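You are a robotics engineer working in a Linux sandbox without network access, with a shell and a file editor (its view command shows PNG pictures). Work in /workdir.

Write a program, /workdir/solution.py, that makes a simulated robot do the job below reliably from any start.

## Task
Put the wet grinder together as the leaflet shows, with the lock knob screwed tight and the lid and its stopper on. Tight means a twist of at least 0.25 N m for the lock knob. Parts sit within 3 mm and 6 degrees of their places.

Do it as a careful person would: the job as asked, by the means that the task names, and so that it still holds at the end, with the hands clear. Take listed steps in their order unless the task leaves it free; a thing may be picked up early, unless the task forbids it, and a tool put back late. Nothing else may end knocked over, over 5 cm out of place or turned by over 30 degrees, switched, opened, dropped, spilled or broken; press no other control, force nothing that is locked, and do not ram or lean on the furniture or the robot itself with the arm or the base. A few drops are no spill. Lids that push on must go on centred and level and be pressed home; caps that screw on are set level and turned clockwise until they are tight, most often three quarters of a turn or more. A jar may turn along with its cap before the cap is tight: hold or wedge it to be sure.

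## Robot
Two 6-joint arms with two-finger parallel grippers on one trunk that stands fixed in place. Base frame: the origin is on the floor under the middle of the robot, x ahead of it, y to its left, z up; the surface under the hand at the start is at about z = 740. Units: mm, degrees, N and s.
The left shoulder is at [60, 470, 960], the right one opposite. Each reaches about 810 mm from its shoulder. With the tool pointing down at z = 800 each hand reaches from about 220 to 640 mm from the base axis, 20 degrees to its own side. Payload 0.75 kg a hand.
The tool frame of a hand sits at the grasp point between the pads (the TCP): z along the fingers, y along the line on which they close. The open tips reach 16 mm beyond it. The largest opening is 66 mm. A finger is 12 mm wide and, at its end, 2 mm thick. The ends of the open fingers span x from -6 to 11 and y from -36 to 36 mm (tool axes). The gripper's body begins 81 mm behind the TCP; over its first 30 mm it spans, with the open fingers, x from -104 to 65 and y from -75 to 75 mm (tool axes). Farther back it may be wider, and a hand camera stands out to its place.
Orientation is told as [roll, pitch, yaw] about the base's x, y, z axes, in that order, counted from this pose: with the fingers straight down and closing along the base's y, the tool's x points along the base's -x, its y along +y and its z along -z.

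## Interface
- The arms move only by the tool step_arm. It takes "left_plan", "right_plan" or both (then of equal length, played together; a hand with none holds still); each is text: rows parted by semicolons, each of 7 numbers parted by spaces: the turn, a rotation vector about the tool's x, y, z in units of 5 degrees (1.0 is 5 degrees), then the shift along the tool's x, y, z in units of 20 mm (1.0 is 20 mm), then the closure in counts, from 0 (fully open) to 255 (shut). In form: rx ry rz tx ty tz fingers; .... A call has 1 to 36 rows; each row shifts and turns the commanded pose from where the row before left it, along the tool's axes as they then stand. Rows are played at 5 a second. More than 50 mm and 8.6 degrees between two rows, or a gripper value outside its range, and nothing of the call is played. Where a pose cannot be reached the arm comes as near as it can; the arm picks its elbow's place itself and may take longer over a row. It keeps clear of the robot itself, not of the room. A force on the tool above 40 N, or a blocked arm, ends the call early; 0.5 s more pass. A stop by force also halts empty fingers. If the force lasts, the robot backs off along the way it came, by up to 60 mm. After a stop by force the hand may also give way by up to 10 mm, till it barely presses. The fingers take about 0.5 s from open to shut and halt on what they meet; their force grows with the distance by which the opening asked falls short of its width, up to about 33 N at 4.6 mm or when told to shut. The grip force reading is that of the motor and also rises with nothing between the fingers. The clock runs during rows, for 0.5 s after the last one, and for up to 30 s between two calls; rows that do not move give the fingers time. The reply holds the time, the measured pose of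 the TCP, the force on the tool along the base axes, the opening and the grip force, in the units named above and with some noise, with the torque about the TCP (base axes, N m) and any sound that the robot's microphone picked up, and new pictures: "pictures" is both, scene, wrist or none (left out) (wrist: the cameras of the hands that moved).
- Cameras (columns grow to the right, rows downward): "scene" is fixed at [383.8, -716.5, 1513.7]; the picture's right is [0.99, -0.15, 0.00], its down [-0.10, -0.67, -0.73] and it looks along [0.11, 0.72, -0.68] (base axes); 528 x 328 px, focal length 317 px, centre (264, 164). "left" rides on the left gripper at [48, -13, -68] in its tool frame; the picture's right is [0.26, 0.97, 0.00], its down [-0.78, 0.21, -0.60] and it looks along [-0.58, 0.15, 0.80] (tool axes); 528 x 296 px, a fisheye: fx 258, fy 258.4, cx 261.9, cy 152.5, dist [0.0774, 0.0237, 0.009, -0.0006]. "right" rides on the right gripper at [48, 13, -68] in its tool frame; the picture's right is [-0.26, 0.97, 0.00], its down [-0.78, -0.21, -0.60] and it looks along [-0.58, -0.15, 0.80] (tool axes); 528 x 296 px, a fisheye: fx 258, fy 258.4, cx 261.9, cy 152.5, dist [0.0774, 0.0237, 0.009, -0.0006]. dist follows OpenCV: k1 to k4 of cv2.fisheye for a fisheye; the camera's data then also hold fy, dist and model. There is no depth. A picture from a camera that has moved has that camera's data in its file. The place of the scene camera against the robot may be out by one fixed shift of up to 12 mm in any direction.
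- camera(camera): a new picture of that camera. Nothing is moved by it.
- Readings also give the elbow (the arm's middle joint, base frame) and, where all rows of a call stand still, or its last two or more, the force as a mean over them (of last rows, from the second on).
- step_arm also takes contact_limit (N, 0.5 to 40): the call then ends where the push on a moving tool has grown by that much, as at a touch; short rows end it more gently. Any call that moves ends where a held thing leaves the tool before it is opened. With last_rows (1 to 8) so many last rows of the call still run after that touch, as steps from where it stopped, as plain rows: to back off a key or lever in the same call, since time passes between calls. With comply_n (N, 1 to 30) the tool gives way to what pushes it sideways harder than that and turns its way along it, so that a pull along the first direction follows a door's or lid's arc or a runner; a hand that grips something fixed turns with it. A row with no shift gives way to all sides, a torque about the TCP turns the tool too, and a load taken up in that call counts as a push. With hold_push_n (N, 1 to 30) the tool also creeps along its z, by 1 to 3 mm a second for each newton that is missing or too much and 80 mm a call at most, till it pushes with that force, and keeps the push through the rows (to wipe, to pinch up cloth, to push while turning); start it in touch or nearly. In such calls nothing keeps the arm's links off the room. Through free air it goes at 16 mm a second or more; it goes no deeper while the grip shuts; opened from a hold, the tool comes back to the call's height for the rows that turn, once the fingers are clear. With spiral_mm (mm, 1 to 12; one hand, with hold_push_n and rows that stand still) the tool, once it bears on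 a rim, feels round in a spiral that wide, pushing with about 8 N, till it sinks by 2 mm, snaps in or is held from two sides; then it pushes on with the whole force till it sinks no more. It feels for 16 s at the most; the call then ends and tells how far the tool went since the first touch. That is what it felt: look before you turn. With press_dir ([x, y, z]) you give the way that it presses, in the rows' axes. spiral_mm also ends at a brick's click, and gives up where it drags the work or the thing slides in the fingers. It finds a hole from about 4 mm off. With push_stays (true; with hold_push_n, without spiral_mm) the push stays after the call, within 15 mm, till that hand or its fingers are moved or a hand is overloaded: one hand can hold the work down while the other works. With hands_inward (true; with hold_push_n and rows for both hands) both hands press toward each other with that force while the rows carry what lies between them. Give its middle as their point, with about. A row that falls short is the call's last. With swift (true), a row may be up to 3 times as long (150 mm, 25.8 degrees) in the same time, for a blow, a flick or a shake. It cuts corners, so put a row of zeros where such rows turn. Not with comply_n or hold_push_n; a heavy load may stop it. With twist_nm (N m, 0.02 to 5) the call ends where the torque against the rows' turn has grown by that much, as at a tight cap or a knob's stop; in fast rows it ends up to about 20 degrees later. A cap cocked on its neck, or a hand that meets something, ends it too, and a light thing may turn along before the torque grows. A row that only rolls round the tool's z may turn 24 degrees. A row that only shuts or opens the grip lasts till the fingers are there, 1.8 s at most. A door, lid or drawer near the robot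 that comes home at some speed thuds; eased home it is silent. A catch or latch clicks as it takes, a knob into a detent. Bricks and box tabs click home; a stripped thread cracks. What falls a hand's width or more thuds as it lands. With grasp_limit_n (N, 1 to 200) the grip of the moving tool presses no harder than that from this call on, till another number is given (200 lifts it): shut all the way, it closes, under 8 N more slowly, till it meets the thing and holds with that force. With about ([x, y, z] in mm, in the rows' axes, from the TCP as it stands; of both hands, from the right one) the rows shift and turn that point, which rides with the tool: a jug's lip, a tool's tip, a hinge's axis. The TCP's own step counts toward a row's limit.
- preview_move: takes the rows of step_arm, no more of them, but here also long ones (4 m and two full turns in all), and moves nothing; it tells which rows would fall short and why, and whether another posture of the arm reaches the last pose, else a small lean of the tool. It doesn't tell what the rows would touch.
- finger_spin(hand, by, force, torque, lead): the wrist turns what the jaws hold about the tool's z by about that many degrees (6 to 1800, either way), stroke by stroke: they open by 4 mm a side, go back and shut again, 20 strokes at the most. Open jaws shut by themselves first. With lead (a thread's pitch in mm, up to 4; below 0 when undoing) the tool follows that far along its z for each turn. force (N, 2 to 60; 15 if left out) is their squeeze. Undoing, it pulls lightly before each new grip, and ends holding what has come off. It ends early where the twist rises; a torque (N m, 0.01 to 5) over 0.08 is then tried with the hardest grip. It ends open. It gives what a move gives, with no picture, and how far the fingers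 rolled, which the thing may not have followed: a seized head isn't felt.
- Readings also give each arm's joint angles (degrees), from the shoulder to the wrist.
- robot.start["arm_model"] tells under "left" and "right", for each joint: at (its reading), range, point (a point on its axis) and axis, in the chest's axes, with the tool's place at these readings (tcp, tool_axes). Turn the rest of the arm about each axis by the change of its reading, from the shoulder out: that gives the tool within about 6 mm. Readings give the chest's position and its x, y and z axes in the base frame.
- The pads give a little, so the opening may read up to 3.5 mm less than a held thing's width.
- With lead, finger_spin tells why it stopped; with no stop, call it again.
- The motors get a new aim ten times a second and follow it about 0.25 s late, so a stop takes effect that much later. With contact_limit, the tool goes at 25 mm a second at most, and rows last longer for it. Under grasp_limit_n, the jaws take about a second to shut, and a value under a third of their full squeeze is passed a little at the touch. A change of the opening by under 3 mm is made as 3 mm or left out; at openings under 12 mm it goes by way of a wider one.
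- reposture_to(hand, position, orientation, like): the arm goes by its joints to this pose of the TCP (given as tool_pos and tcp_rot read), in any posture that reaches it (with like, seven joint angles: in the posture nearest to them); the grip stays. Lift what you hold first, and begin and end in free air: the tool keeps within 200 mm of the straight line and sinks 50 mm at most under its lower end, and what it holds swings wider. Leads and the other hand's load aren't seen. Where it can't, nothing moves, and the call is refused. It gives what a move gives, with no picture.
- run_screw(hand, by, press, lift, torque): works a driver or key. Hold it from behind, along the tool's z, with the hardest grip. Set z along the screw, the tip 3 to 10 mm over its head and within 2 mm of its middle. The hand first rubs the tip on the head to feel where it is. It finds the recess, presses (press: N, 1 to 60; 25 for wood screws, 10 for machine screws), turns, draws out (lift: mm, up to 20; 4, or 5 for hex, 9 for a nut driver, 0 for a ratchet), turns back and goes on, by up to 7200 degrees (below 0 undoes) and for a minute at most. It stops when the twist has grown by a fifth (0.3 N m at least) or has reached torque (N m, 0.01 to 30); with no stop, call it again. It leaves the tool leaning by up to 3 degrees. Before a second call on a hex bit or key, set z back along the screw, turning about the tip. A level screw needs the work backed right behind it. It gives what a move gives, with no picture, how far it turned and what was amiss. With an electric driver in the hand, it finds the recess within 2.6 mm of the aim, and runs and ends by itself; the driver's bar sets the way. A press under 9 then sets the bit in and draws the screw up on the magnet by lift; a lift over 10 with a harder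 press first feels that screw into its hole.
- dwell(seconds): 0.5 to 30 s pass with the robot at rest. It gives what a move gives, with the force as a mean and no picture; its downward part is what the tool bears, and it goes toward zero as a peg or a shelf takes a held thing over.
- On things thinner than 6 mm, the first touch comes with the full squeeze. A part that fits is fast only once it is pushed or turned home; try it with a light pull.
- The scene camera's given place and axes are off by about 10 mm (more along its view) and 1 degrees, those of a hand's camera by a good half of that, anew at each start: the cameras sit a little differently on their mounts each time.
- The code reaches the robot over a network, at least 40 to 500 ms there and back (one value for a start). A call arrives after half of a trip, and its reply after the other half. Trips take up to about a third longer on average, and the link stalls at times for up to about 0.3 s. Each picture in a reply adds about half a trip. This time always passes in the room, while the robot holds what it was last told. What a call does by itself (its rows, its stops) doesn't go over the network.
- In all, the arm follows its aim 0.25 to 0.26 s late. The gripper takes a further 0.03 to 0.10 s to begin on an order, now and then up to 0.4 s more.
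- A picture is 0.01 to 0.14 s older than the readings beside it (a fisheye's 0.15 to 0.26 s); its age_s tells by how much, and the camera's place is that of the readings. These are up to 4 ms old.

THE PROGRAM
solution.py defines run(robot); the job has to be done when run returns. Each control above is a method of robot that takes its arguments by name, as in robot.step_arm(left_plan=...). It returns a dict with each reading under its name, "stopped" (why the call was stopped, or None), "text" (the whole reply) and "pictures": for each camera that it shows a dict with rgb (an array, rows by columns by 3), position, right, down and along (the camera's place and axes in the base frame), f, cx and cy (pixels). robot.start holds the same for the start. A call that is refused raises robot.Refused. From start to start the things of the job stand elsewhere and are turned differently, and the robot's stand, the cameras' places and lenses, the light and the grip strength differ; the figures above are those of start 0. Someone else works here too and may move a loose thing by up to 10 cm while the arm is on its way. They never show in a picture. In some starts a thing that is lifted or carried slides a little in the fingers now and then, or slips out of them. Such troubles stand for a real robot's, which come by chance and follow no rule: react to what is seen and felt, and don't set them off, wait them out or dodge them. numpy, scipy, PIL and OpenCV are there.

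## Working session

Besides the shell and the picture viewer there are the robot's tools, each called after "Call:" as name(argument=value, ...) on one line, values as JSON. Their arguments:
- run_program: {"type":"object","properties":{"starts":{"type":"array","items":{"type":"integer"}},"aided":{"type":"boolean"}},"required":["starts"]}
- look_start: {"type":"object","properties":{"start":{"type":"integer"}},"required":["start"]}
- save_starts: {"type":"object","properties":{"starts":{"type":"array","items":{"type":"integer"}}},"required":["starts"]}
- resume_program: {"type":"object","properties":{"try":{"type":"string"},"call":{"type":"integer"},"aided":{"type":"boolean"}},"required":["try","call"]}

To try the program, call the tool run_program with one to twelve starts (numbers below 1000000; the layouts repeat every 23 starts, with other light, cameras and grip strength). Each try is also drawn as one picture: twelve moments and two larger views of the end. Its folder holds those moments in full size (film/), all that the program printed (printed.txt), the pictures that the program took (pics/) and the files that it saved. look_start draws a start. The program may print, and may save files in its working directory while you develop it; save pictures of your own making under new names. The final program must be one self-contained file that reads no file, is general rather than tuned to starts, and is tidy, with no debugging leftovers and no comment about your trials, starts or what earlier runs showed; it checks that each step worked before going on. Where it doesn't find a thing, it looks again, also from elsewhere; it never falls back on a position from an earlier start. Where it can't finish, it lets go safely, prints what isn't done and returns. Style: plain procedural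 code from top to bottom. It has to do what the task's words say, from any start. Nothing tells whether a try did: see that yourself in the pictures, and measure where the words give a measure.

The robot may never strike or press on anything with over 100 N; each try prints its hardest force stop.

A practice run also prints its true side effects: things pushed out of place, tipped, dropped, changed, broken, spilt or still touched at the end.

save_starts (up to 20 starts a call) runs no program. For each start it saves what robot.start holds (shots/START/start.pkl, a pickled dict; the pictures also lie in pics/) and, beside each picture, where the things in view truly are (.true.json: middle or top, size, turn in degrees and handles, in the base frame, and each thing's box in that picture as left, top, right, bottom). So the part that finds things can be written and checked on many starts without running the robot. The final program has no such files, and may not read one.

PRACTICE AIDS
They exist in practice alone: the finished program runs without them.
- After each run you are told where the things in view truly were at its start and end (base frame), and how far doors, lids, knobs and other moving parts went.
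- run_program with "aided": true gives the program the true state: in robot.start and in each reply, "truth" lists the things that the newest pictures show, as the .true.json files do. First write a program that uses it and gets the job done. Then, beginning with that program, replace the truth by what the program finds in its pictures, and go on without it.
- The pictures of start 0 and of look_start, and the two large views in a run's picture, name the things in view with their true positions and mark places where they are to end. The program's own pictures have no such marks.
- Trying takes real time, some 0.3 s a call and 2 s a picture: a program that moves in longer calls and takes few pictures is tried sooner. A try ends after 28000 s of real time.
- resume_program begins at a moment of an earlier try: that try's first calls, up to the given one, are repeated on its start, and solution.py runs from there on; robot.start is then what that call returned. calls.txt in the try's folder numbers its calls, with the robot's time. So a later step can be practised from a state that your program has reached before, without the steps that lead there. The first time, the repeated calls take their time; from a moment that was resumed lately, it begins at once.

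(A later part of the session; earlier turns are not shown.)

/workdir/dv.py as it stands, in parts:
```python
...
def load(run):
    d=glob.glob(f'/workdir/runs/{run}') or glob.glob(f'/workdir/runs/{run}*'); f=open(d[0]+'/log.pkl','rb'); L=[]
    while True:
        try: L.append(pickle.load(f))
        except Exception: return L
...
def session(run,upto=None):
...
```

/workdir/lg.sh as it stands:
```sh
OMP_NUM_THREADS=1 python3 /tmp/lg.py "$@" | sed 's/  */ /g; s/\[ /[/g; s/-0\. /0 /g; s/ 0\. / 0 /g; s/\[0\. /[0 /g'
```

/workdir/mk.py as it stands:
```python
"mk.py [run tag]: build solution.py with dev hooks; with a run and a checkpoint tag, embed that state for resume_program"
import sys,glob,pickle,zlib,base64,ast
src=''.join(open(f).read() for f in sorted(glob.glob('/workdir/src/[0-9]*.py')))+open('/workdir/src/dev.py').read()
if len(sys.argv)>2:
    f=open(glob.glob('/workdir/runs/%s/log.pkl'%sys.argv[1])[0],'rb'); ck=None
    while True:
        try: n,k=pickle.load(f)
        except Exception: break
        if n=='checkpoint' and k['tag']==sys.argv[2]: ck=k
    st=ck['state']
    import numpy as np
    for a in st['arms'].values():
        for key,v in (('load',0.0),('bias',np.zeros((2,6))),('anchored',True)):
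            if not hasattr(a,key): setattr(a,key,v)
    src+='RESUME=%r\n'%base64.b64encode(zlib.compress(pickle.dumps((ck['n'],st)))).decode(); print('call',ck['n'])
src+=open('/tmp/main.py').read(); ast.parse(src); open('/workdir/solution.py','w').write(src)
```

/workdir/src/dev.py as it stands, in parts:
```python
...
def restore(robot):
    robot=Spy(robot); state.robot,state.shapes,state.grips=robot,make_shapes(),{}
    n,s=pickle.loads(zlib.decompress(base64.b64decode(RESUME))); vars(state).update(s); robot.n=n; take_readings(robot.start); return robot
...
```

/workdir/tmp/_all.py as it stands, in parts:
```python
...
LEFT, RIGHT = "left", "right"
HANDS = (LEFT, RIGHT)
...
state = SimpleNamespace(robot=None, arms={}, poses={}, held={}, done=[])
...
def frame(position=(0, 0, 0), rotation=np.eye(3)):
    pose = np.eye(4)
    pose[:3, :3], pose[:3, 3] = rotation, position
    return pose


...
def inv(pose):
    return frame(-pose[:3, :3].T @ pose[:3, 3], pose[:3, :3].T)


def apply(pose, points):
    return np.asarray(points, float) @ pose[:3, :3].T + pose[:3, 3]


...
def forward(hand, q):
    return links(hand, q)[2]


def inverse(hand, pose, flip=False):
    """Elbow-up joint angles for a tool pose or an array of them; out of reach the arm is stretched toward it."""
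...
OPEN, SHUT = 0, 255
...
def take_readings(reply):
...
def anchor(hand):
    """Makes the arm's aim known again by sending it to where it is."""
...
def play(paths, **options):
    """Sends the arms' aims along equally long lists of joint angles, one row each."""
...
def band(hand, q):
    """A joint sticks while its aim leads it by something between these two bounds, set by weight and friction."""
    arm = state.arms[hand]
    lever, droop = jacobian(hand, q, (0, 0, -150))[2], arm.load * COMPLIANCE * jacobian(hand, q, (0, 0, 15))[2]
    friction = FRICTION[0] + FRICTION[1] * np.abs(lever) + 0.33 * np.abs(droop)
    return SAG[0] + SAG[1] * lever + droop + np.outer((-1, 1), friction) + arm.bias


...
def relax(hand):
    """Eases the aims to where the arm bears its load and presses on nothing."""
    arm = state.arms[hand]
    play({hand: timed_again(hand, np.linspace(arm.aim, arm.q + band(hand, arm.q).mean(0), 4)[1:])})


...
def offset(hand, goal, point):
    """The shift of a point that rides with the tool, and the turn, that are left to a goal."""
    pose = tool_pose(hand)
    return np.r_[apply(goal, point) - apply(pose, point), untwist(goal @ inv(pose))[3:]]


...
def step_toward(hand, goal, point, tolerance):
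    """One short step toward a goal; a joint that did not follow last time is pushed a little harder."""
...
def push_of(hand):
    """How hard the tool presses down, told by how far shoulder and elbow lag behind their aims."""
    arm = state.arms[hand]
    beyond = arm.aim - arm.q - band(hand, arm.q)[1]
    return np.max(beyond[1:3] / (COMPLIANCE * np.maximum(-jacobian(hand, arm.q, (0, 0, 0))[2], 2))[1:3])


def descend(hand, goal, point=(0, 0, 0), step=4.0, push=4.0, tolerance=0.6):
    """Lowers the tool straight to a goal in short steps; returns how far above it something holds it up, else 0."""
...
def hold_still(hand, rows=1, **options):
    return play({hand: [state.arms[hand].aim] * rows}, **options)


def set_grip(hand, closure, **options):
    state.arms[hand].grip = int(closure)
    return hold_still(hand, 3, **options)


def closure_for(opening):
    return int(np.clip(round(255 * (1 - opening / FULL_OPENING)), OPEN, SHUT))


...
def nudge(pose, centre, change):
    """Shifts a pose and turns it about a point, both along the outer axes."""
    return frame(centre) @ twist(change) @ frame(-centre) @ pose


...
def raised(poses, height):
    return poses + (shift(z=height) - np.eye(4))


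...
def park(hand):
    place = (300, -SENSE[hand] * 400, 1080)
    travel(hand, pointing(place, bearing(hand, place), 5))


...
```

Call:
resume_program(try="020_start0", call=781)

```text
start 0: the program ran to its end; ended at 1311 s after 89 calls; force stops 0; side effects: grinder buffer is still touched; grinder knob is still touched; picture: runs/023_start0/film.png
truly, at the start (base frame, mm): grinder base middle [500.0, 86.0, 875.0], turned -76.0 degrees; grinder drum middle [390.0, 421.0, 795.0], turned 86.0 degrees; roller holder middle [680.0, -166.0, 771.0], turned 92.0 degrees; stone roller middle [419.0, -137.0, 782.0], turned -90.0 degrees; batter wiper middle [390.0, -368.0, 785.0], turned -90.0 degrees; stone roller middle [419.0, -242.0, 782.0], turned -90.0 degrees; batter wiper middle [450.0, -368.0, 785.0], turned -90.0 degrees; pressure plate middle [576.0, -198.0, 756.0], turned 180.0 degrees; buffer ring middle [736.0, -302.0, 746.0], turned -155.0 degrees; grinder lid middle [645.0, 496.0, 792.0], turned 73.0 degrees; lid stopper middle [508.0, -305.0, 763.0], turned 90.0 degrees; lock knob middle [643.0, -360.0, 752.0], turned 77.0 degrees; draining board middle [490.0, -260.0, 751.0], turned -90.0 degrees
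truly, at the end (base frame, mm): grinder base middle [438.0, 143.0, 875.0], turned -93.0 degrees; grinder drum middle [440.0, 144.0, 925.0], turned 39.0 degrees; roller holder middle [440.0, 143.0, 938.0], turned 85.0 degrees; stone roller middle [444.0, 194.0, 928.0], turned 83.0 degrees; batter wiper middle [382.0, 147.0, 931.0], turned 177.0 degrees; stone roller middle [438.0, 92.0, 927.0], turned -91.0 degrees; batter wiper middle [497.0, 140.0, 931.0], turned -2.0 degrees; pressure plate middle [440.0, 144.0, 977.0], turned -89.0 degrees; buffer ring middle [440.0, 143.0, 991.0], turned -104.0 degrees; grinder lid middle [645.0, 496.0, 792.0], turned 73.0 degrees; lid stopper middle [507.0, -305.0, 763.0], turned 89.0 degrees; lock knob middle [440.0, 143.0, 1009.0], turned -162.0 degrees; draining board middle [510.0, 414.0, 744.0], turned -94.0 degrees; draining board middle [490.0, -260.0, 751.0], turned -91.0 degrees
8435385058928
== stroke 0: call 786 t 1159 cpu 1
closed q6 160.3 lag -0.86 tq -0.07 open 33.2 [ 3.07  0.   13.39] push 19.2
   q6 -158.5 lag -1.45 tq 0.12 open 32.5 [2.54 0.98 9.61] push 16.8
knob [ 0.04 -0.04  7.07] 0.3738942455905275
== stroke 1: call 798 t 1182 cpu 1
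closed q6 161.0 lag -0.86 tq 0.07 open 33.5 [ 1.84 -0.81 11.73] push 16.7
   q6 -158.4 lag -1.60 tq 0.13 open 32.5 [-0.04  0.61  7.75] push 13.7
knob [-0.09 -0.09  6.38] 0.38628712376302327
== stroke 2: call 811 t 1205 cpu 1
closed q6 160.8 lag -0.92 tq 0.10 open 32.9 [ 1.43 -0.62 11.71] push 14.2
   q6 -158.3 lag -1.67 tq 0.12 open 32.9 [-0.4   0.35 10.01] push 14.2
knob [ 0.09 -0.02  5.47] 0.4110085373315446
== stroke 3: call 823 t 1227 cpu 2
closed q6 160.9 lag -1.22 tq 0.09 open 36.3 [ 1.97 -0.62 18.46] push 16.7
   q6 81.4 lag -1.71 tq 0.14 open 35.6 [ 0.41 -2.1  16.81] push 16.5
   q6 1.5 lag -1.89 tq 0.17 open 34.7 [ 0.72 -0.73 16.53] push 16.7
   q6 -78.7 lag -1.60 tq 0.12 open 34.4 [ 0.08 -1.75 14.22] push 15.4
   q6 -158.3 lag -1.65 tq 0.13 open 34.4 [-1.15 -0.22 15.26] push 15.1
knob [ 0.4  -0.01  4.4 ] 0.35453296409704865
== stroke 4: call 835 t 1249 cpu 2
closed q6 161.2 lag -1.14 tq 0.07 open 33.5 [ 0.43 -0.59  9.09] push 10.8
   q6 82.1 lag -2.00 tq 0.14 open 34.4 [-1.16 -1.83  9.28] push 11.6
   q6 1.8 lag -1.76 tq 0.11 open 33.2 [-1.07 -0.5   9.6 ] push 11.9
   q6 -77.9 lag -2.02 tq 0.18 open 33.8 [-1.42 -1.95  8.72] push 12.0
   q6 -157.9 lag -2.07 tq 0.13 open 33.2 [-2.65 -0.07  9.99] push 11.9
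   q6 -158.2 lag -1.85 tq 0.11 open 33.2 [-2.65 -0.07  9.99] push 11.7
knob [0.35 0.03 3.05] 0.30742978246826314
== stroke 5: call 848 t 1273 cpu 2
closed q6 161.3 lag -1.29 tq 0.01 open 36.3 [ 2.04 -0.46 17.65] push 16.2
   q6 81.8 lag -1.77 tq 0.15 open 35.6 [ 0.18 -1.5  15.  ] push 14.1
   q6 2.1 lag -2.06 tq 0.13 open 35.0 [ 1.19 -1.01 14.36] push 13.1
   q6 -77.7 lag -2.33 tq 0.19 open 35.0 [-0.37 -3.13 11.64] push 11.0
   q6 -158.4 lag -1.60 tq 0.18 open 34.1 [-2.54 -0.51 13.01] push 10.8
   q6 -158.5 lag -1.46 tq 0.12 open 34.1 [-2.45 -0.45 13.01] push 10.5
knob [0.5  0.04 1.9 ] 0.28855137744714116
== stroke 6: call 861 t 1297 cpu 2
closed q6 161.6 lag -1.36 tq -0.01 open 36.6 [ 1.07  0.33 17.57] push 14.8
   [869] stopped: stopped in row 9 (left hand): the torque grew by the amount asked; the commanded pose is now the measured one
   q6 105.1 lag 0.00 tq -0.34 open 36.0 [ 0.69  1.05 14.41] push 7.6
knob [0.33 0.04 1.65] 0.2574415795750215
== stroke 7: call 870 t 1311 cpu 2
```

```bash
cd /workdir && cat /tmp/lg.py; head -8 runs/023_start0/printed.txt; ./lg.sh 023_start0 left 782 800; ./lg.sh 023_start0 left 866 870
```

```text
exec(open('/workdir/dv.py').read())
run,h,a,b=sys.argv[1],sys.argv[2],int(sys.argv[3]),int(sys.argv[4])
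L,V=session(run,'none'); prev=None
for n,k in L:
    if 'left_tool_pos' in k['reply']:
        take_readings(k['reply']); A=state.arms[h]
        if a<=k.get('n',0)<=b and (h+'_plan' in k['args'] or k['args'].get('hand')==h):
            print(k['n'],n if n!='step_arm' else 'r%d'%(k['args'][h+'_plan'].count(';')+1),tool_pose(h)[:3,3].round(1),'dA',((k['aims'][h]-prev[1]) if prev else A.q).round(1),'dq',((A.q-prev[0]) if prev else A.q).round(1),'lag',(k['aims'][h]-A.q).round(1),'Fz %.0f'%A.force[2],'STOP' if k['reply']['stopped'] else '')
            prev=A.q.copy(),k['aims'][h]
start q6 9.6 lag -0.63 tq 0.12 open 37.5 [ 2.61  0.62 31.05] push 9.9
   q6 -159.4 lag -0.63 tq 0.13 open 37.5 [-1.78  0.92 30.53] push 7.5
knob [ 0.23 -0.06  8.21] 0.4728435385058928
== stroke 0: call 786 t 1159 cpu 1
closed q6 160.3 lag -0.86 tq -0.07 open 33.2 [ 3.07  0.   13.39] push 19.2
   q6 -158.5 lag -1.45 tq 0.12 open 32.5 [2.54 0.98 9.61] push 16.8
knob [ 0.04 -0.04  7.07] 0.3738942455905275
== stroke 1: call 798 t 1182 cpu 1
783 r11 [436.2 145.6 1027.3] dA [40.9 28.9 54.8 0.6 94.3 -70.2] dq [40.9 28.9 54.8 0.6 94.3 -70.2] lag [0.2 1. -1.6 0.1 2.2 -0.8] Fz 6 
784 r11 [437.1 143. 1027.2] dA [0 0 0. 0 0. -80.] dq [0 0.2 -0.4 0.1 -0.1 -80. ] lag [0.2 0.7 -1.2 0 2.3 -0.8] Fz 10 
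785 r2 [436.9 142.6 1027.2] dA [0 0 0. 0 0. -9.] dq [0 0 0 0 0 -9.2] lag [0.2 0.7 -1.2 0 2.4 -0.6] Fz 10 
787 r3 [436.7 141.8 1027.2] dA [0 0 0. 0 0. 0.] dq [0 0 -0.1 0.2 -0.1 0 ] lag [0.1 0.7 -1.1 -0.2 2.4 -0.6] Fz 1 
788 r15 [429.8 147.1 1008.1] dA [0 0 0. 0 0. 320.] dq [0.1 -1.8 6.6 -0.2 -3.9 319.5] lag [0.1 2.5 -7.7 0 6.4 -0.2] Fz -1 
789 r1 [433.8 143.6 1008.3] dA [-0.5 -1.5 2.3 0 -3.2 -0.3] dq [0 -0.7 1.1 0.1 -2.7 0.4] lag [-0.4 1.7 -6.6 0 5.9 -0.8] Fz 3 
790 r1 [433.6 143.9 1008.5] dA [-0.2 -0.5 0.6 0 -0.5 -0.2] dq [0 -0.7 1.1 0.1 -1.1 -0.1] lag [-0.6 1.9 -7. -0.1 6.5 -0.9] Fz 3 
791 r1 [433.6 145.8 1010.2] dA [-0.1 -0.4 0.5 0 -0.4 -0.1] dq [-0.1 -0.4 0.4 -0.1 -0.1 -0.1] lag [-0.6 1.9 -6.9 0.1 6.3 -0.9] Fz 2 
792 r3 [433.4 146. 1010. ] dA [0 0 0. 0 0. 0.] dq [0 -0.2 0.5 0 -0.4 0 ] lag [-0.6 2.1 -7.3 0.1 6.7 -0.9] Fz 0 
793 r3 [433.4 146. 1010.1] dA [0 0 0. 0 0. 0.] dq [0 0 0 0 0 0.] lag [-0.6 2.1 -7.3 0.1 6.7 -0.9] Fz -1 
794 r11 [437.9 146.6 1009.5] dA [0 0 0. 0 0. -80.] dq [-0.4 0 0.1 0.1 -1.3 -79.4] lag [-0.2 2.1 -7.4 0 8. -1.5] Fz -1 
795 r11 [435.6 141.6 1009.5] dA [0 0 0. 0 0. -80.] dq [0.5 0 0 0.7 -0.4 -80.1] lag [-0.6 2.1 -7.4 -0.7 8.4 -1.3] Fz -7 
796 r11 [434.8 142. 1006.8] dA [0 0 0. 0 0. -80.] dq [0.1 0.3 0.1 -0.2 0.6 -79.8] lag [-0.8 1.8 -7.5 -0.6 7.9 -1.5] Fz -3 
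797 r10 [433.3 144.9 1006.3] dA [0 0 0. 0 0. -79.5] dq [-0.2 0 0.1 -0.2 0.9 -79.6] lag [-0.6 1.9 -7.6 -0.4 6.9 -1.5] Fz -2 
799 r3 [433.8 147.2 1007.5] dA [0 0 0. 0 0. 0.] dq [-0.2 -0.1 -0.1 -0.1 0.3 -0.4] lag [-0.4 2. -7.5 -0.3 6.6 -1.1] Fz -1 
800 r15 [434.1 148.3 1009.8] dA [0 0 0. 0 0. 320.] dq [0 -0.1 -0.2 -0.4 0.2 319.2] lag [-0.3 2.1 -7.3 0.1 6.4 -0.3] Fz 2 
866 r1 [435. 144.6 1014.8] dA [41. 12.3 85.6 0.3 58. 161.2] dq [41. 12.3 85.6 0.3 58. 161.2] lag [0 1.6 -4.9 0.4 5.4 -0.9] Fz 3 
867 r3 [434.8 144.6 1014.2] dA [0 0 0. 0 0. 0.] dq [0.1 0 0.1 -0.1 -0.1 0.3] lag [-0.1 1.7 -5. 0.5 5.6 -1.2] Fz 2 
868 r3 [434.9 144.7 1014.2] dA [0 0 0. 0 0. 0.] dq [0 0 0 -0.1 0 0.1] lag [-0.1 1.7 -5.1 0.6 5.6 -1.4] Fz 0 
869 r11 [434.8 143.8 1011.1] dA [0 0 0. 0 0. -80.] dq [-0.2 0.2 0.2 0.7 -0.6 -56.5] lag [0.1 1.4 -5.3 -0.1 6.2 -24.9] Fz 1 STOP
```

```bash
cd /workdir && cat > /tmp/tx.py <<'E'
exec(open('/workdir/dv.py').read())
L=load(sys.argv[1]); ns=[int(x) for x in sys.argv[2].split(',')]
for n,k in L:
    if k.get('n') in ns and 'text' in k['reply']:
        print('##',k['n'],n,{a:(v if not isinstance(v,str) else v[:150]) for a,v in k['args'].items()})
        print('\n'.join(l for l in k['reply']['text'].split('\n') if not l.startswith(('right_','chest'))))
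E
OMP_NUM_THREADS=1 python3 /tmp/tx.py 023_start0 785,787,788,800; ./lg.sh 020_start0 left 758 781
```

```text
## 785 step_arm {'left_plan': '0.00000 0.00000 0.89831 0.00000 0.00000 0.00000 255; 0.00000 0.00000 0.89831 0.00000 0.00000 0.00000 255', 'twist_nm': 0.6}
t: 1158.0
left_tool_pos: [439.0, 137.7, 1027.3]
left_tcp_rot: [1.4, 1.9, 159.6]
left_ft_force: [10.7, -8.8, 9.7]
left_wrist_torque: [0.13, 0.15, 0.13]
left_opening: 37.5
left_grip_force: 33.0
left_joint angles: [41.0, 29.2, 0.0, 54.4, 0.7, 94.2, -159.4]
left_elbow: [210.0, 340.0, 1193.0]
left joints allow a turn about the tool's z of: [10.0, -330.0]
## 787 step_arm {'left_plan': '0.00000 0.00000 0.00000 0.00000 0.00000 0.00000 46; 0.00000 0.00000 0.00000 0.00000 0.00000 0.00000 46; 0.00000 0.00000 0.00000 0.00000 0.00000 0.0000'}
t: 1161.0
left_tool_pos: [438.8, 136.9, 1027.3]
left_tcp_rot: [1.6, 1.9, 159.6]
left_ft_force: [2.3, -2.5, 0.9]
left_mean force: [1.94, -1.81, 1.54]
left_wrist_torque: [0.07, 0.02, 0.06]
left_opening: 54.2
left_grip_force: 0.1
left_joint angles: [41.0, 29.1, 0.0, 54.4, 0.8, 94.1, -159.4]
left_elbow: [209.2, 340.1, 1193.0]
left hand out of reach, approached as far as the arm can: row 1 (row 1: the arm can't take that pose from this posture; short by 0.0 mm and 4.0 degrees)
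left joints allow a turn about the tool's z of: [10.0, -330.0]
## 788 step_arm {'left_plan': '-0.00000 -0.00000 -4.26667 0.00000 0.00000 0.00000 46; 0.00000 -0.00000 -4.26667 0.00000 0.00000 0.00000 46; 0.00000 -0.00000 -4.26667 0.00000 0.00000'}
t: 1164.6
left_tool_pos: [432.4, 142.5, 1008.1]
left_tcp_rot: [0.1, 1.6, 119.1]
left_ft_force: [1.2, -0.6, -1.4]
left_wrist_torque: [0.07, 0.03, -0.1]
left_opening: 54.2
left_grip_force: 0.1
left_joint angles: [41.1, 27.4, 0.0, 60.9, 0.7, 90.2, 160.1]
left_elbow: [204.0, 344.0, 1198.9]
left joints allow a turn about the tool's z of: [330.0, -10.0]
## 800 step_arm {'left_plan': '0.00000 0.00000 -4.26667 0.00000 0.00000 0.00000 46; 0.00000 0.00000 -4.26667 0.00000 0.00000 0.00000 46; -0.00000 0.00000 -4.26667 0.00000 0.00000 0.'}
t: 1186.8
left_tool_pos: [436.7, 143.8, 1010.1]
left_tcp_rot: [-1.0, 4.5, 119.6]
left_ft_force: [7.2, -6.4, 1.6]
left_wrist_torque: [0.01, 0.09, -0.06]
left_opening: 54.2
left_grip_force: 0.1
left_joint angles: [40.7, 25.4, 0.0, 63.9, 0.6, 86.0, 160.3]
left_elbow: [198.0, 350.8, 1204.8]
left joints allow a turn about the tool's z of: [330.0, -10.0]
758 r3 [265.1 -2.8 762.5] dA [66.7 47.1 74.8 0.4 56.6 -11.4] dq [66.7 47.1 74.8 0.4 56.6 -11.4] lag [-0.1 -0.4 -1.8 0 0.7 -0.4] Fz 2 
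759 r4 [265.1 -3. 762.6] dA [0 0 0. 0 0. 0.] dq [0 0 -0.1 0 0 0. ] lag [-0.1 -0.5 -1.8 0 0.7 -0.4] Fz 1 
760 r6 [263.6 -0.6 808.7] dA [0.1 -6.5 -0.3 0.1 5.6 0.1] dq [0.1 -5.1 0 0.1 5.2 0 ] lag [0 -1.8 -2. 0 1. -0.3] Fz -6 
761 r2 [263.6 -0.9 809.1] dA [0 0 0. 0 0. 0.] dq [0 0 0 0. -0.1 0 ] lag [0 -1.8 -2. 0 1.1 -0.3] Fz -5 
762 r13 [432.4 145.4 1054. ] dA [-26. -9.7 -28. 0 38.9 20.8] dq [-25.6 -12.3 -26.5 0.2 38.2 20.9] lag [-0.4 0.8 -3.6 -0.3 1.8 -0.5] Fz -4 
763 r1 [433.1 145.7 1046.9] dA [0.4 0.1 1.5 -0.2 -0.7 -0.1] dq [0 0.4 0.7 -0.2 -0.4 -0.2] lag [0 0.5 -2.8 -0.3 1.4 -0.3] Fz 4 
764 r1 [436.9 143.7 1042. ] dA [0 0.2 1. -0.1 -1.8 0 ] dq [0 0.2 0.7 -0.2 -1.6 0 ] lag [0 0.5 -2.4 -0.2 1.2 -0.3] Fz 3 
769 r2 [436.6 143.3 1038.4] dA [0 0 0. 0 0. 0.] dq [0.1 0.2 0.4 -0.2 -0.2 0.1] lag [-0.1 0.4 -2.8 0 1.4 -0.4] Fz 1 
770 r1 [429.6 148.2 1033.1] dA [0.1 -2.5 3.9 0.5 -0.4 0 ] dq [0 -1.3 3.3 0.3 -0.6 -0.1] lag [0 -0.8 -2.2 0.1 1.6 -0.4] Fz 5 
771 r1 [429.8 148. 1033. ] dA [0 1. -0.4 0 -0.6 0 ] dq [0 0 0.1 0 -0.1 0 ] lag [0 0.3 -2.7 0.1 1.2 -0.4] Fz 1 
772 r1 [429.9 148. 1033. ] dA [0 0.4 0.1 0 -0.1 0.7] dq [0 0.1 -0.2 0 0.2 0 ] lag [0 0.6 -2.3 0.1 0.9 0.3] Fz 0 
773 r1 [429.9 148. 1033. ] dA [0 0.3 -0.2 0 0. 0 ] dq [0 0 0. 0 0. 0.] lag [0 0.8 -2.5 0.1 0.9 0.3] Fz 2 
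774 r1 [430. 147.9 1032.9] dA [0 0 0. 0 0. 0.] dq [0 0 0 0 0 0.] lag [0 0.8 -2.5 0.1 0.9 0.3] Fz 2 
775 r1 [430. 147.9 1032.9] dA [0 0 0 0 0. 0.] dq [0 0 0. 0 0. 0.] lag [0 0.8 -2.5 0.1 0.9 0.3] Fz 3 
776 r1 [430. 147.8 1032.9] dA [0 0 0. 0 0. 0.] dq [0 0 0 0 0 0.] lag [0 0.8 -2.5 0.1 0.8 0.3] Fz 3 
777 r1 [430.1 147.8 1032.9] dA [0 0 0 0 0. 0.] dq [0 0 0 0 0. -0.] lag [0 0.8 -2.5 0.1 0.8 0.3] Fz 0 
778 r1 [433.4 144.9 1029.6] dA [0 -0.2 0.7 0 -1.3 0.1] dq [0 0.4 0 0.1 -1.1 0.4] lag [0 0.2 -1.7 0 0.6 0 ] Fz 1 
779 r1 [433.7 144.9 1027.9] dA [0 0 1.2 0 0. -0.5] dq [0 -0.2 0.7 0 -0.7 0.1] lag [0 0.4 -1.2 0 1.3 -0.6] Fz 12 
780 r1 [433.6 145. 1027.8] dA [0 0 0.7 0.1 -0.3 -0.2] dq [0 -0.4 0.7 0 -0.7 -0.1] lag [0 0.8 -1.2 0.2 1.7 -0.7] Fz 14 
781 r2 [433.6 145. 1027.8] dA [0 0 0. 0 0. 0.] dq [0 -0.1 0.2 0.1 -0.2 0 ] lag [0 0.9 -1.4 0.1 1.9 -0.7] Fz 15 
```

```bash
cd /workdir && cat > /tmp/sync.py <<'E'
exec(open('/workdir/dv.py').read())
import re
for run in sys.argv[1:]:
    L,V=session(run,'none'); out={LEFT:[],RIGHT:[]}; grip={LEFT:None,RIGHT:None}
    for n,k in L:
        if n=='checkpoint':
            for h in HANDS: out[h].append('<%s>'%k['tag'])
        if 'left_tool_pos' not in k['reply'] or 'aims' not in k: continue
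        take_readings(k['reply'])
        for l in k['reply']['text'].split('\n'):
            if not re.match(r'(left_|right_|chest|t:|picture|left joints|right joints)',l) and 'pics/' not in l and l.strip(): print(run,k['n'],l[:170])
        for h in HANDS:
            if h+'_plan' in k['args'] and (k['args'][h+'_plan'].count(';')>=7):
                A=state.arms[h]; r=k['aims'][h]-A.q-band(h,A.q).mean(0)
                out[h].append('%d:%s'%(k['n'],','.join('%.1f'%x for x in r[[2,4]])))
    print(run,'L',' '.join(out[LEFT])); print(run,'R',' '.join(out[RIGHT][::2]))
E
OMP_NUM_THREADS=1 python3 /tmp/sync.py 018_start0 019_start0 020_start0 2>&1 | cut -c1-1500
```

```text
018_start0 375 stops so far: 1, the hardest at 41 N
018_start0 375 stopped in row 25 (left hand): the force on the tool passed its limit at 41 N (the readings are from after the stop) (hand on the other arm); the commanded pose is now th
018_start0 376 stops so far: 1, the hardest at 41 N
018_start0 L 301:0.8,-0.5 320:-0.6,-0.2 <roller 1 held> 333:-0.1,-0.5 <roller 1 lined up> <roller 1 on> 358:0.6,-0.1 375:-2.8,-3.4
018_start0 R 303:0.8,0.0 332:0.5,-0.0 337:0.2,-0.3 <roller 1 lined up> 360:-0.4,0.5
019_start0 L 358:0.5,0.0 379:-1.3,0.2 <roller 2 held> 396:-0.8,0.3 <roller 2 lined up> <roller 2 on> 423:0.6,-0.2 441:-0.5,-0.1 <wiper 1 held> 455:-0.8,0.4 <wiper 1 lined up> <wiper 1 on> 498:-0.0,0.1 516:-0.9,0.1 <wiper 2 held> 531:-2.0,1.4 <wiper 2 lined up> <wiper 2 on> 567:-0.1,0.1
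019_start0 R 360:-0.1,0.2 395:0.9,0.0 400:0.2,-0.1 <roller 2 lined up> 425:0.1,0.1 454:0.6,0.4 459:0.2,-0.3 <wiper 1 lined up> 500:0.2,0.5 530:0.2,0.5 535:-0.5,-0.2 <wiper 2 lined up> 569:0.0,0.2
020_start0 L 567:-0.0,-0.0 606:-0.7,0.5 <plate held> 623:-1.6,0.8 <plate lined up> <plate on> 648:-0.1,0.3 675:-1.4,0.8 <ring held> 690:-1.4,1.4 <ring lined up> <ring on> 712:-0.2,0.1 742:-0.9,0.6 <knob held> 762:-2.9,1.7 <knob lined up> <knob down>
020_start0 R 569:0.2,-0.1 573:0.4,0.2 579:0.8,-0.0 604:0.5,0.3 627:-0.7,0.0 <plate lined up> 650:-0.4,0.5 673:0.3,0.3 693:-0.3,-0.1 <ring lined up> 714:-0.1,0.2 740:0.5,0.2 765:-0.3,0.2 <knob lined up>
```

```bash
cd /workdir && cat > /tmp/sync2.py <<'E'
exec(open('/workdir/dv.py').read())
from scipy.optimize import least_squares
for runs in (('014_start0',),('016_start0',),('017_start0',),('019_start0','020_start0')):
  for h in HANDS:
    D=[]
    for run in runs:
        L,V=session(run,'none'); prev=None
        for n,k in L:
            if 'left_tool_pos' not in k['reply'] or 'aims' not in k: continue
            take_readings(k['reply'])
            if n=='reposture_to' and k['args']['hand']==h or k['reply']['stopped']: print('   ',run,k['n'],n,k['reply']['stopped'])
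            if h+'_plan' in k['args'] and (k['args'][h+'_plan'].count(';')>=4) and not k['reply']['stopped']:
                A=state.arms[h]; D.append((k['aims'][h],A.q.copy(),band(h,A.q).mean(0)))
    if len(D)<6: continue
    c=np.array([400,0,1000.])
    def res(x): return np.array([inverse(h,nudge(forward(h,a),c,x))-q-b for a,q,b in D])
    r=least_squares(lambda x:res(x).ravel(),np.zeros(6),loss='soft_l1',f_scale=.5)
    print(runs,h,len(D),'E',r.x.round(1),'before',np.median(np.abs(res(0*r.x)),0),'after',np.median(np.abs(res(r.x)),0))
E
OMP_NUM_THREADS=1 python3 /tmp/sync2.py
```

```text
    014_start0 94 step_arm stopped in row 1 (left hand): the force on the tool passed its limit at 40 N (the readings are from after the stop); the commanded pose is now the measured one
    014_start0 95 step_arm stopped in row 2 (left hand): the force on the tool passed its limit at 40 N (the readings are from after the stop); the commanded pose is now the measured one
    014_start0 96 step_arm stopped in row 3 (left hand): the force on the tool passed its limit at 40 N (the readings are from after the stop); the commanded pose is now the measured one
    014_start0 97 step_arm stopped in row 3 (left hand): the force on the tool passed its limit at 40 N (the readings are from after the stop); the commanded pose is now the measured one
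    014_start0 98 step_arm stopped in row 3 (left hand): the force on the tool passed its limit at 40 N (the readings are from after the stop); the commanded pose is now the measured one
    014_start0 99 step_arm stopped in row 4 (left hand): the force on the tool passed its limit at 40 N (the readings are from after the stop); the commanded pose is now the measured one
    014_start0 100 step_arm stopped in row 3 (left hand): the force on the tool passed its limit at 40 N (the readings are from after the stop); the commanded pose is now the measured one
    014_start0 101 step_arm stopped in row 3 (left hand): the force on the tool passed its limit at 40 N (the readings are from after the stop); the commanded pose is now the measured one
    014_start0 102 step_arm stopped in row 6 (left hand): the force on the tool passed its limit at 40 N (the readings are from after the stop); the commanded pose is now the measured one
    014_start0 103 step_arm stopped in row 5 (left hand): the force on the tool passed its limit at 40 N (the readings are from after the stop); the commanded pose is now the measured one
    014_start0 94 step_arm stopped in row 1 (left hand): the force on the tool passed its limit at 40 N (the readings are from after the stop); the commanded pose is now the measured one
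    014_start0 95 step_arm stopped in row 2 (left hand): the force on the tool passed its limit at 40 N (the readings are from after the stop); the commanded pose is now the measured one
    014_start0 96 step_arm stopped in row 3 (left hand): the force on the tool passed its limit at 40 N (the readings are from after the stop); the commanded pose is now the measured one
    014_start0 97 step_arm stopped in row 3 (left hand): the force on the tool passed its limit at 40 N (the readings are from after the stop); the commanded pose is now the measured one
    014_start0 98 step_arm stopped in row 3 (left hand): the force on the tool passed its limit at 40 N (the readings are from after the stop); the commanded pose is now the measured one
    014_start0 99 step_arm stopped in row 4 (left hand): the force on the tool passed its limit at 40 N (the readings are from after the stop); the commanded pose is now the measured one
    014_start0 100 step_arm stopped in row 3 (left hand): the force on the tool passed its limit at 40 N (the readings are from after the stop); the commanded pose is now the measured one
    014_start0 101 step_arm stopped in row 3 (left hand): the force on the tool passed its limit at 40 N (the readings are from after the stop); the commanded pose is now the measured one
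    014_start0 102 step_arm stopped in row 6 (left hand): the force on the tool passed its limit at 40 N (the readings are from after the stop); the commanded pose is now the measured one
    014_start0 103 step_arm stopped in row 5 (left hand): the force on the tool passed its limit at 40 N (the readings are from after the stop); the commanded pose is now the measured one
('017_start0',) left 7 E [-1.4  2.7 -5.6  0.6  0.3  0.2] before [0.18 0.75 0.91 0.25 0.37 0.33] after [0.24 0.79 0.21 0.22 0.34 0.23]
('017_start0',) right 11 E [ 0.7  0.9 -4.5 -0.4  0.4 -0. ] before [0.2  1.02 0.6  0.21 0.19 0.37] after [0.11 0.58 0.35 0.18 0.15 0.27]
('019_start0', '020_start0') left 28 E [-3.   1.8 -3.9  0.2  0.3 -0. ] before [0.15 0.7  1.19 0.14 0.57 0.29] after [0.22 0.66 0.4  0.19 0.13 0.27]
('019_start0', '020_start0') right 47 E [ 1.2  0.3 -1.6 -0.1  0.1 -0.2] before [0.24 0.7  0.38 0.21 0.25 0.41] after [0.21 0.74 0.48 0.2  0.17 0.31]
```

```bash
cd /workdir && cat > /tmp/main.py <<'E'
def roll_to(angle, pace, **options):
    arm = state.arms[LEFT]
    return play({LEFT: np.linspace(arm.aim, np.r_[arm.aim[:5], angle], int(abs(angle - arm.aim[5]) / pace) + 2)[1:]}, **options)
def run(robot):
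    robot=restore(robot)
    arm=state.arms[LEFT]; goal=state.goal; error=state.error
    def tool_at(height):
        return frame(-error) @ raised(goal, height) @ inv(grasp), apply(grasp, (0,0,0))
    grasp=state.held[LEFT][1]
    def rep(t): print(robot.n,t,'res',(arm.aim-arm.q-band(LEFT,arm.q).mean(0)).round(1),'at',-offset(LEFT,*tool_at(0)).round(1),'tq %.2f open %.1f push %.1f'%(arm.torque[2],arm.opening,push_of(LEFT)),'SHORT' if 'short' in robot.last['text'] else '')
    park(RIGHT)
    print('bias',arm.bias); rep('start'); arm.bias*=0
    anchor(LEFT); rep('anchored')
    hold_still(LEFT,5); rep('waited')
    for z in (24,15):
        for k in range(4): step_toward(LEFT,*tool_at(z),(.4,.4,1.5)); rep('  step')
    descend(LEFT,*tool_at(0),step=2,tolerance=.4); rep('down')
    state.held.pop(LEFT)
    for k in range(3):
        roll_to(-150,12,twist_nm=0.6); rep('turned')
        if k: relax(LEFT); rep('relaxed')
        set_grip(LEFT,closure_for(54)); rep('opened')
        if k<2: anchor(LEFT); rep('anchored')
        roll_to(150,22); rep('back')
        set_grip(LEFT,SHUT); hold_still(LEFT,3); rep('closed')
E
python3 mk.py 020_start0 'knob lined up'
```

```text
call 769
```

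Call:
resume_program(try="020_start0", call=769)

```text
start 0: the program ran to its end; ended at 1195 s after 35 calls; force stops 0; side effects: grinder knob is still touched; picture: runs/024_start0/film.png
truly, at the start (base frame, mm): grinder base middle [500.0, 86.0, 875.0], turned -76.0 degrees; grinder drum middle [390.0, 421.0, 795.0], turned 86.0 degrees; roller holder middle [680.0, -166.0, 771.0], turned 92.0 degrees; stone roller middle [419.0, -137.0, 782.0], turned -90.0 degrees; batter wiper middle [390.0, -368.0, 785.0], turned -90.0 degrees; stone roller middle [419.0, -242.0, 782.0], turned -90.0 degrees; batter wiper middle [450.0, -368.0, 785.0], turned -90.0 degrees; pressure plate middle [576.0, -198.0, 756.0], turned 180.0 degrees; buffer ring middle [736.0, -302.0, 746.0], turned -155.0 degrees; grinder lid middle [645.0, 496.0, 792.0], turned 73.0 degrees; lid stopper middle [508.0, -305.0, 763.0], turned 90.0 degrees; lock knob middle [643.0, -360.0, 752.0], turned 77.0 degrees; draining board middle [490.0, -260.0, 751.0], turned -90.0 degrees
truly, at the end (base frame, mm): grinder base middle [437.0, 142.0, 875.0], turned -94.0 degrees; grinder drum middle [439.0, 143.0, 926.0], turned 38.0 degrees; roller holder middle [439.0, 142.0, 938.0], turned 86.0 degrees; stone roller middle [445.0, 193.0, 928.0], turned 82.0 degrees; batter wiper middle [382.0, 146.0, 931.0], turned 176.0 degrees; stone roller middle [437.0, 90.0, 928.0], turned -92.0 degrees; batter wiper middle [496.0, 138.0, 931.0], turned -3.0 degrees; pressure plate middle [439.0, 142.0, 977.0], turned -54.0 degrees; buffer ring middle [438.0, 142.0, 991.0], turned -168.0 degrees; grinder lid middle [645.0, 496.0, 792.0], turned 73.0 degrees; lid stopper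 middle [507.0, -305.0, 763.0], turned 89.0 degrees; lock knob middle [439.0, 142.0, 1014.0], turned -180.0 degrees; draining board middle [510.0, 414.0, 744.0], turned -94.0 degrees; draining board middle [490.0, -260.0, 751.0], turned -91.0 degrees
7.5 push -0.5 
777   step res [ 0.   0.7  0.5  0.1 -0.2  0.1] at [-0.9  0.2 16.5  0.9  0.4  0.3] tq -0.07 open 37.5 push 2.3 
778   step res [-0.   0.8 -0.6 -0.  -0.  -0.2] at [-0.9 -0.5 14.8  0.9  0.5 -0. ] tq 0.08 open 37.5 push 0.3 
779   step res [ 0.   0.6 -0.3 -0.1 -0.1 -0.2] at [ 0.7 -0.4 15.2  0.9  0.2  0.1] tq 0.01 open 37.5 push -1.0 
780   step res [-0.  -0.9  0.7  0.1 -0.4 -0.1] at [ 0.6  0.1 16.   1.2  0.2 -0.2] tq 0.07 open 37.5 push 4.7 
785 down res [ 0.   0.7  0.8  0.3  0.5 -0.2] at [ 1.  -0.2  9.7  1.1  0.6 -0. ] tq 0.14 open 37.5 push 5.9 
786 turned res [ 0.   0.7  0.7  0.3  1.2 -0.7] at [   2.1   -2.3    8.4   -1.6    1.4 -158.6] tq 0.14 open 37.5 push 4.4 
787 opened res [ 0.1  0.6  0.7  0.1  1.2 -0.6] at [   1.9   -2.8    8.4   -1.8    1.2 -158.7] tq 0.04 open 54.2 push 5.1 
788 anchored res [ 0.   0.1 -0.1  0.   0.   0. ] at [   1.7   -2.6    8.6   -1.8    1.2 -158.7] tq -0.04 open 54.2 push -4.5 
789 back res [ 0.   0.   0.4 -0.1 -0.1  0.9] at [  2.1  -2.6  10.7   1.8  -0.6 139.8] tq -0.08 open 54.2 push 0.7 
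791 closed res [-0.1  0.1  0.2 -0.1  0.1  0.1] at [  1.3  -3.7  10.5   1.7  -0.5 140.4] tq -0.07 open 37.2 push -1.4 
792 turned res [ 0.  -0.   0.3  0.2  0.1 -0.4] at [   3.6   -2.9    9.6   -1.3    1.  -158.9] tq 0.14 open 36.9 push 0.1 
793 relaxed res [-0.   0.  -0.1  0.   0.1  0.2] at [   3.8   -3.     9.6   -1.2    0.9 -159.1] tq -0.02 open 36.9 push -4.3 
794 opened res [-0.   0.  -0.   0.   0.1  0.2] at [   3.8   -3.1    9.7   -1.2    0.9 -159.1] tq -0.02 open 53.9 push -3.7 
795 anchored res [ 0.  -0.   0.1 -0.1 -0.2  0. ] at [   3.5   -2.9   10.1   -1.3    1.  -159.1] tq 0.02 open 53.9 push -2.2 
796 back res [ 0.   0.   0.4  0.  -0.4  0.5] at [  3.6  -2.1  12.1   1.3  -0.9 140.2] tq -0.10 open 53.9 push 1.5 
798 closed res [-0.2  0.   0.4 -0.2 -0.4  0.4] at [  1.7  -4.   12.1   1.5  -0.7 140.1] tq -0.09 open 36.6 push 0.8 
799 turned res [-0.   0.2 -0.1  0.1  0.1 -0.5] at [   3.7   -2.9   11.    -0.9    0.8 -158.8] tq 0.13 open 36.6 push -4.2 
800 relaxed res [-0.   0.  -0.  -0.   0.   0.3] at [   3.6   -2.9   11.    -0.9    0.8 -159.1] tq 0.01 open 36.6 push -3.8 
801 opened res [-0.  -0.   0.  -0.  -0.   0.3] at [   3.6   -3.    11.1   -0.9    0.8 -159.1] tq -0.02 open 54.6 push -3.2 
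802 back res [-0.   0.   0.3  0.  -0.   1. ] at [  4.   -2.9  12.8   0.8  -0.8 139.7] tq -0.08 open 54.6 push 0.0 
804 closed res [-0.2  0.1  0.  -0.2  0.1  0.5] at [  1.7  -4.5  11.9   1.1  -0.6 139.9] tq -0.11 open 36.3 push -3.4
```

```bash
cd /workdir && head -16 runs/024_start0/printed.txt; grep -n "short\|out of reach" -r runs/0{13,14,16,17,18,19,20}_start0/calls.txt | head; head -c 600 runs/024_start0/calls.txt; ls runs/024_start0
```

```text
bias [[ 0.    0.    0.   -0.03  0.42 -0.02]
 [ 0.    0.    0.    0.    0.    0.  ]]
770 start res [-0.1  1.5 -2.4 -0.   1.2 -0.4] at [ 4.  -2.  19.4  0.3 -1.   0. ] tq -0.02 open 37.5 push 6.6 
771 anchored res [-0.  -0.   0.   0.   0.1 -0. ] at [ 4.4 -2.3 19.4  0.2 -1.1  0. ] tq 0.02 open 37.5 push -4.0 
772 waited res [-0.  -0.   0.   0.   0.1  0. ] at [ 4.4 -2.2 19.4  0.2 -1.1  0. ] tq 0.00 open 37.5 push -4.3 
773   step res [-0.  -0.7  0.2  0.3  0.3 -0. ] at [ 1.   0.3 22.9  0.4 -0.8  0. ] tq -0.05 open 37.5 push -1.5 
774   step res [ 0.  -0.8  0.4  0.2  0.2  0.1] at [-0.  -0.1 23.3  0.2 -0.6 -0.1] tq -0.02 open 37.5 push 0.4 
775   step res [-0.  -0.8  0.3  0.2  0.3  0.3] at [-0.1 -0.1 23.3  0.2 -0.6 -0.1] tq -0.05 open 37.5 push -0.0 
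776   step res [ 0.  -0.7  0.3  0.2  0.3  0.4] at [-0.2 -0.  23.4  0.2 -0.6 -0.1] tq 0.00 open 37.5 push -0.5 
777   step res [ 0.   0.7  0.5  0.1 -0.2  0.1] at [-0.9  0.2 16.5  0.9  0.4  0.3] tq -0.07 open 37.5 push 2.3 
778   step res [-0.   0.8 -0.6 -0.  -0.  -0.2] at [-0.9 -0.5 14.8  0.9  0.5 -0. ] tq 0.08 open 37.5 push 0.3 
779   step res [ 0.   0.6 -0.3 -0.1 -0.1 -0.2] at [ 0.7 -0.4 15.2  0.9  0.2  0.1] tq 0.01 open 37.5 push -1.0 
780   step res [-0.  -0.9  0.7  0.1 -0.4 -0.1] at [ 0.6  0.1 16.   1.2  0.2 -0.2] tq 0.07 open 37.5 push 4.7 
785 down res [ 0.   0.7  0.8  0.3  0.5 -0.2] at [ 1.  -0.2  9.7  1.1  0.6 -0. ] tq 0.14 open 37.5 push 5.9 
786 turned res [ 0.   0.7  0.7  0.3  1.2 -0.7] at [   2.1   -2.3    8.4   -1.6    1.4 -158.6] tq 0.14 open 37.5 push 4.4 
787 opened res [ 0.1  0.6  0.7  0.1  1.2 -0.6] at [   1.9   -2.8    8.4   -1.8    1.2 -158.7] tq 0.04 open 54.2 push 5.1 
1 1.1 s reposture_to
2 1.9 s reposture_to
3 4.1 s step_arm
4 5.1 s step_arm
5 7.9 s step_arm
6 8.9 s step_arm
7 11.2 s step_arm
8 12.2 s step_arm
9 15.0 s step_arm
10 16.0 s step_arm
11 18.5 s step_arm
12 19.5 s step_arm
13 23.2 s step_arm
14 24.2 s step_arm
15 28.7 s step_arm
16 29.7 s step_arm
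17 33.0 s step_arm
18 34.0 s step_arm
19 36.5 s step_arm
20 37.5 s step_arm
21 40.8 s step_arm
22 41.8 s step_arm
23 45.9 s step_arm
24 46.9 s step_arm
25 49.6 s step_arm
26 50.6 s step_arm
27 54.9 s step_arm
28 55.9 s step_arm
29 87.6 s step_arm
30 88.6 s step_arm
31 92.9 s step_arm
32 93.9 s step_armcalls.txt
film
film.png
log.pkl
pics
printed.txt
solution.py
```

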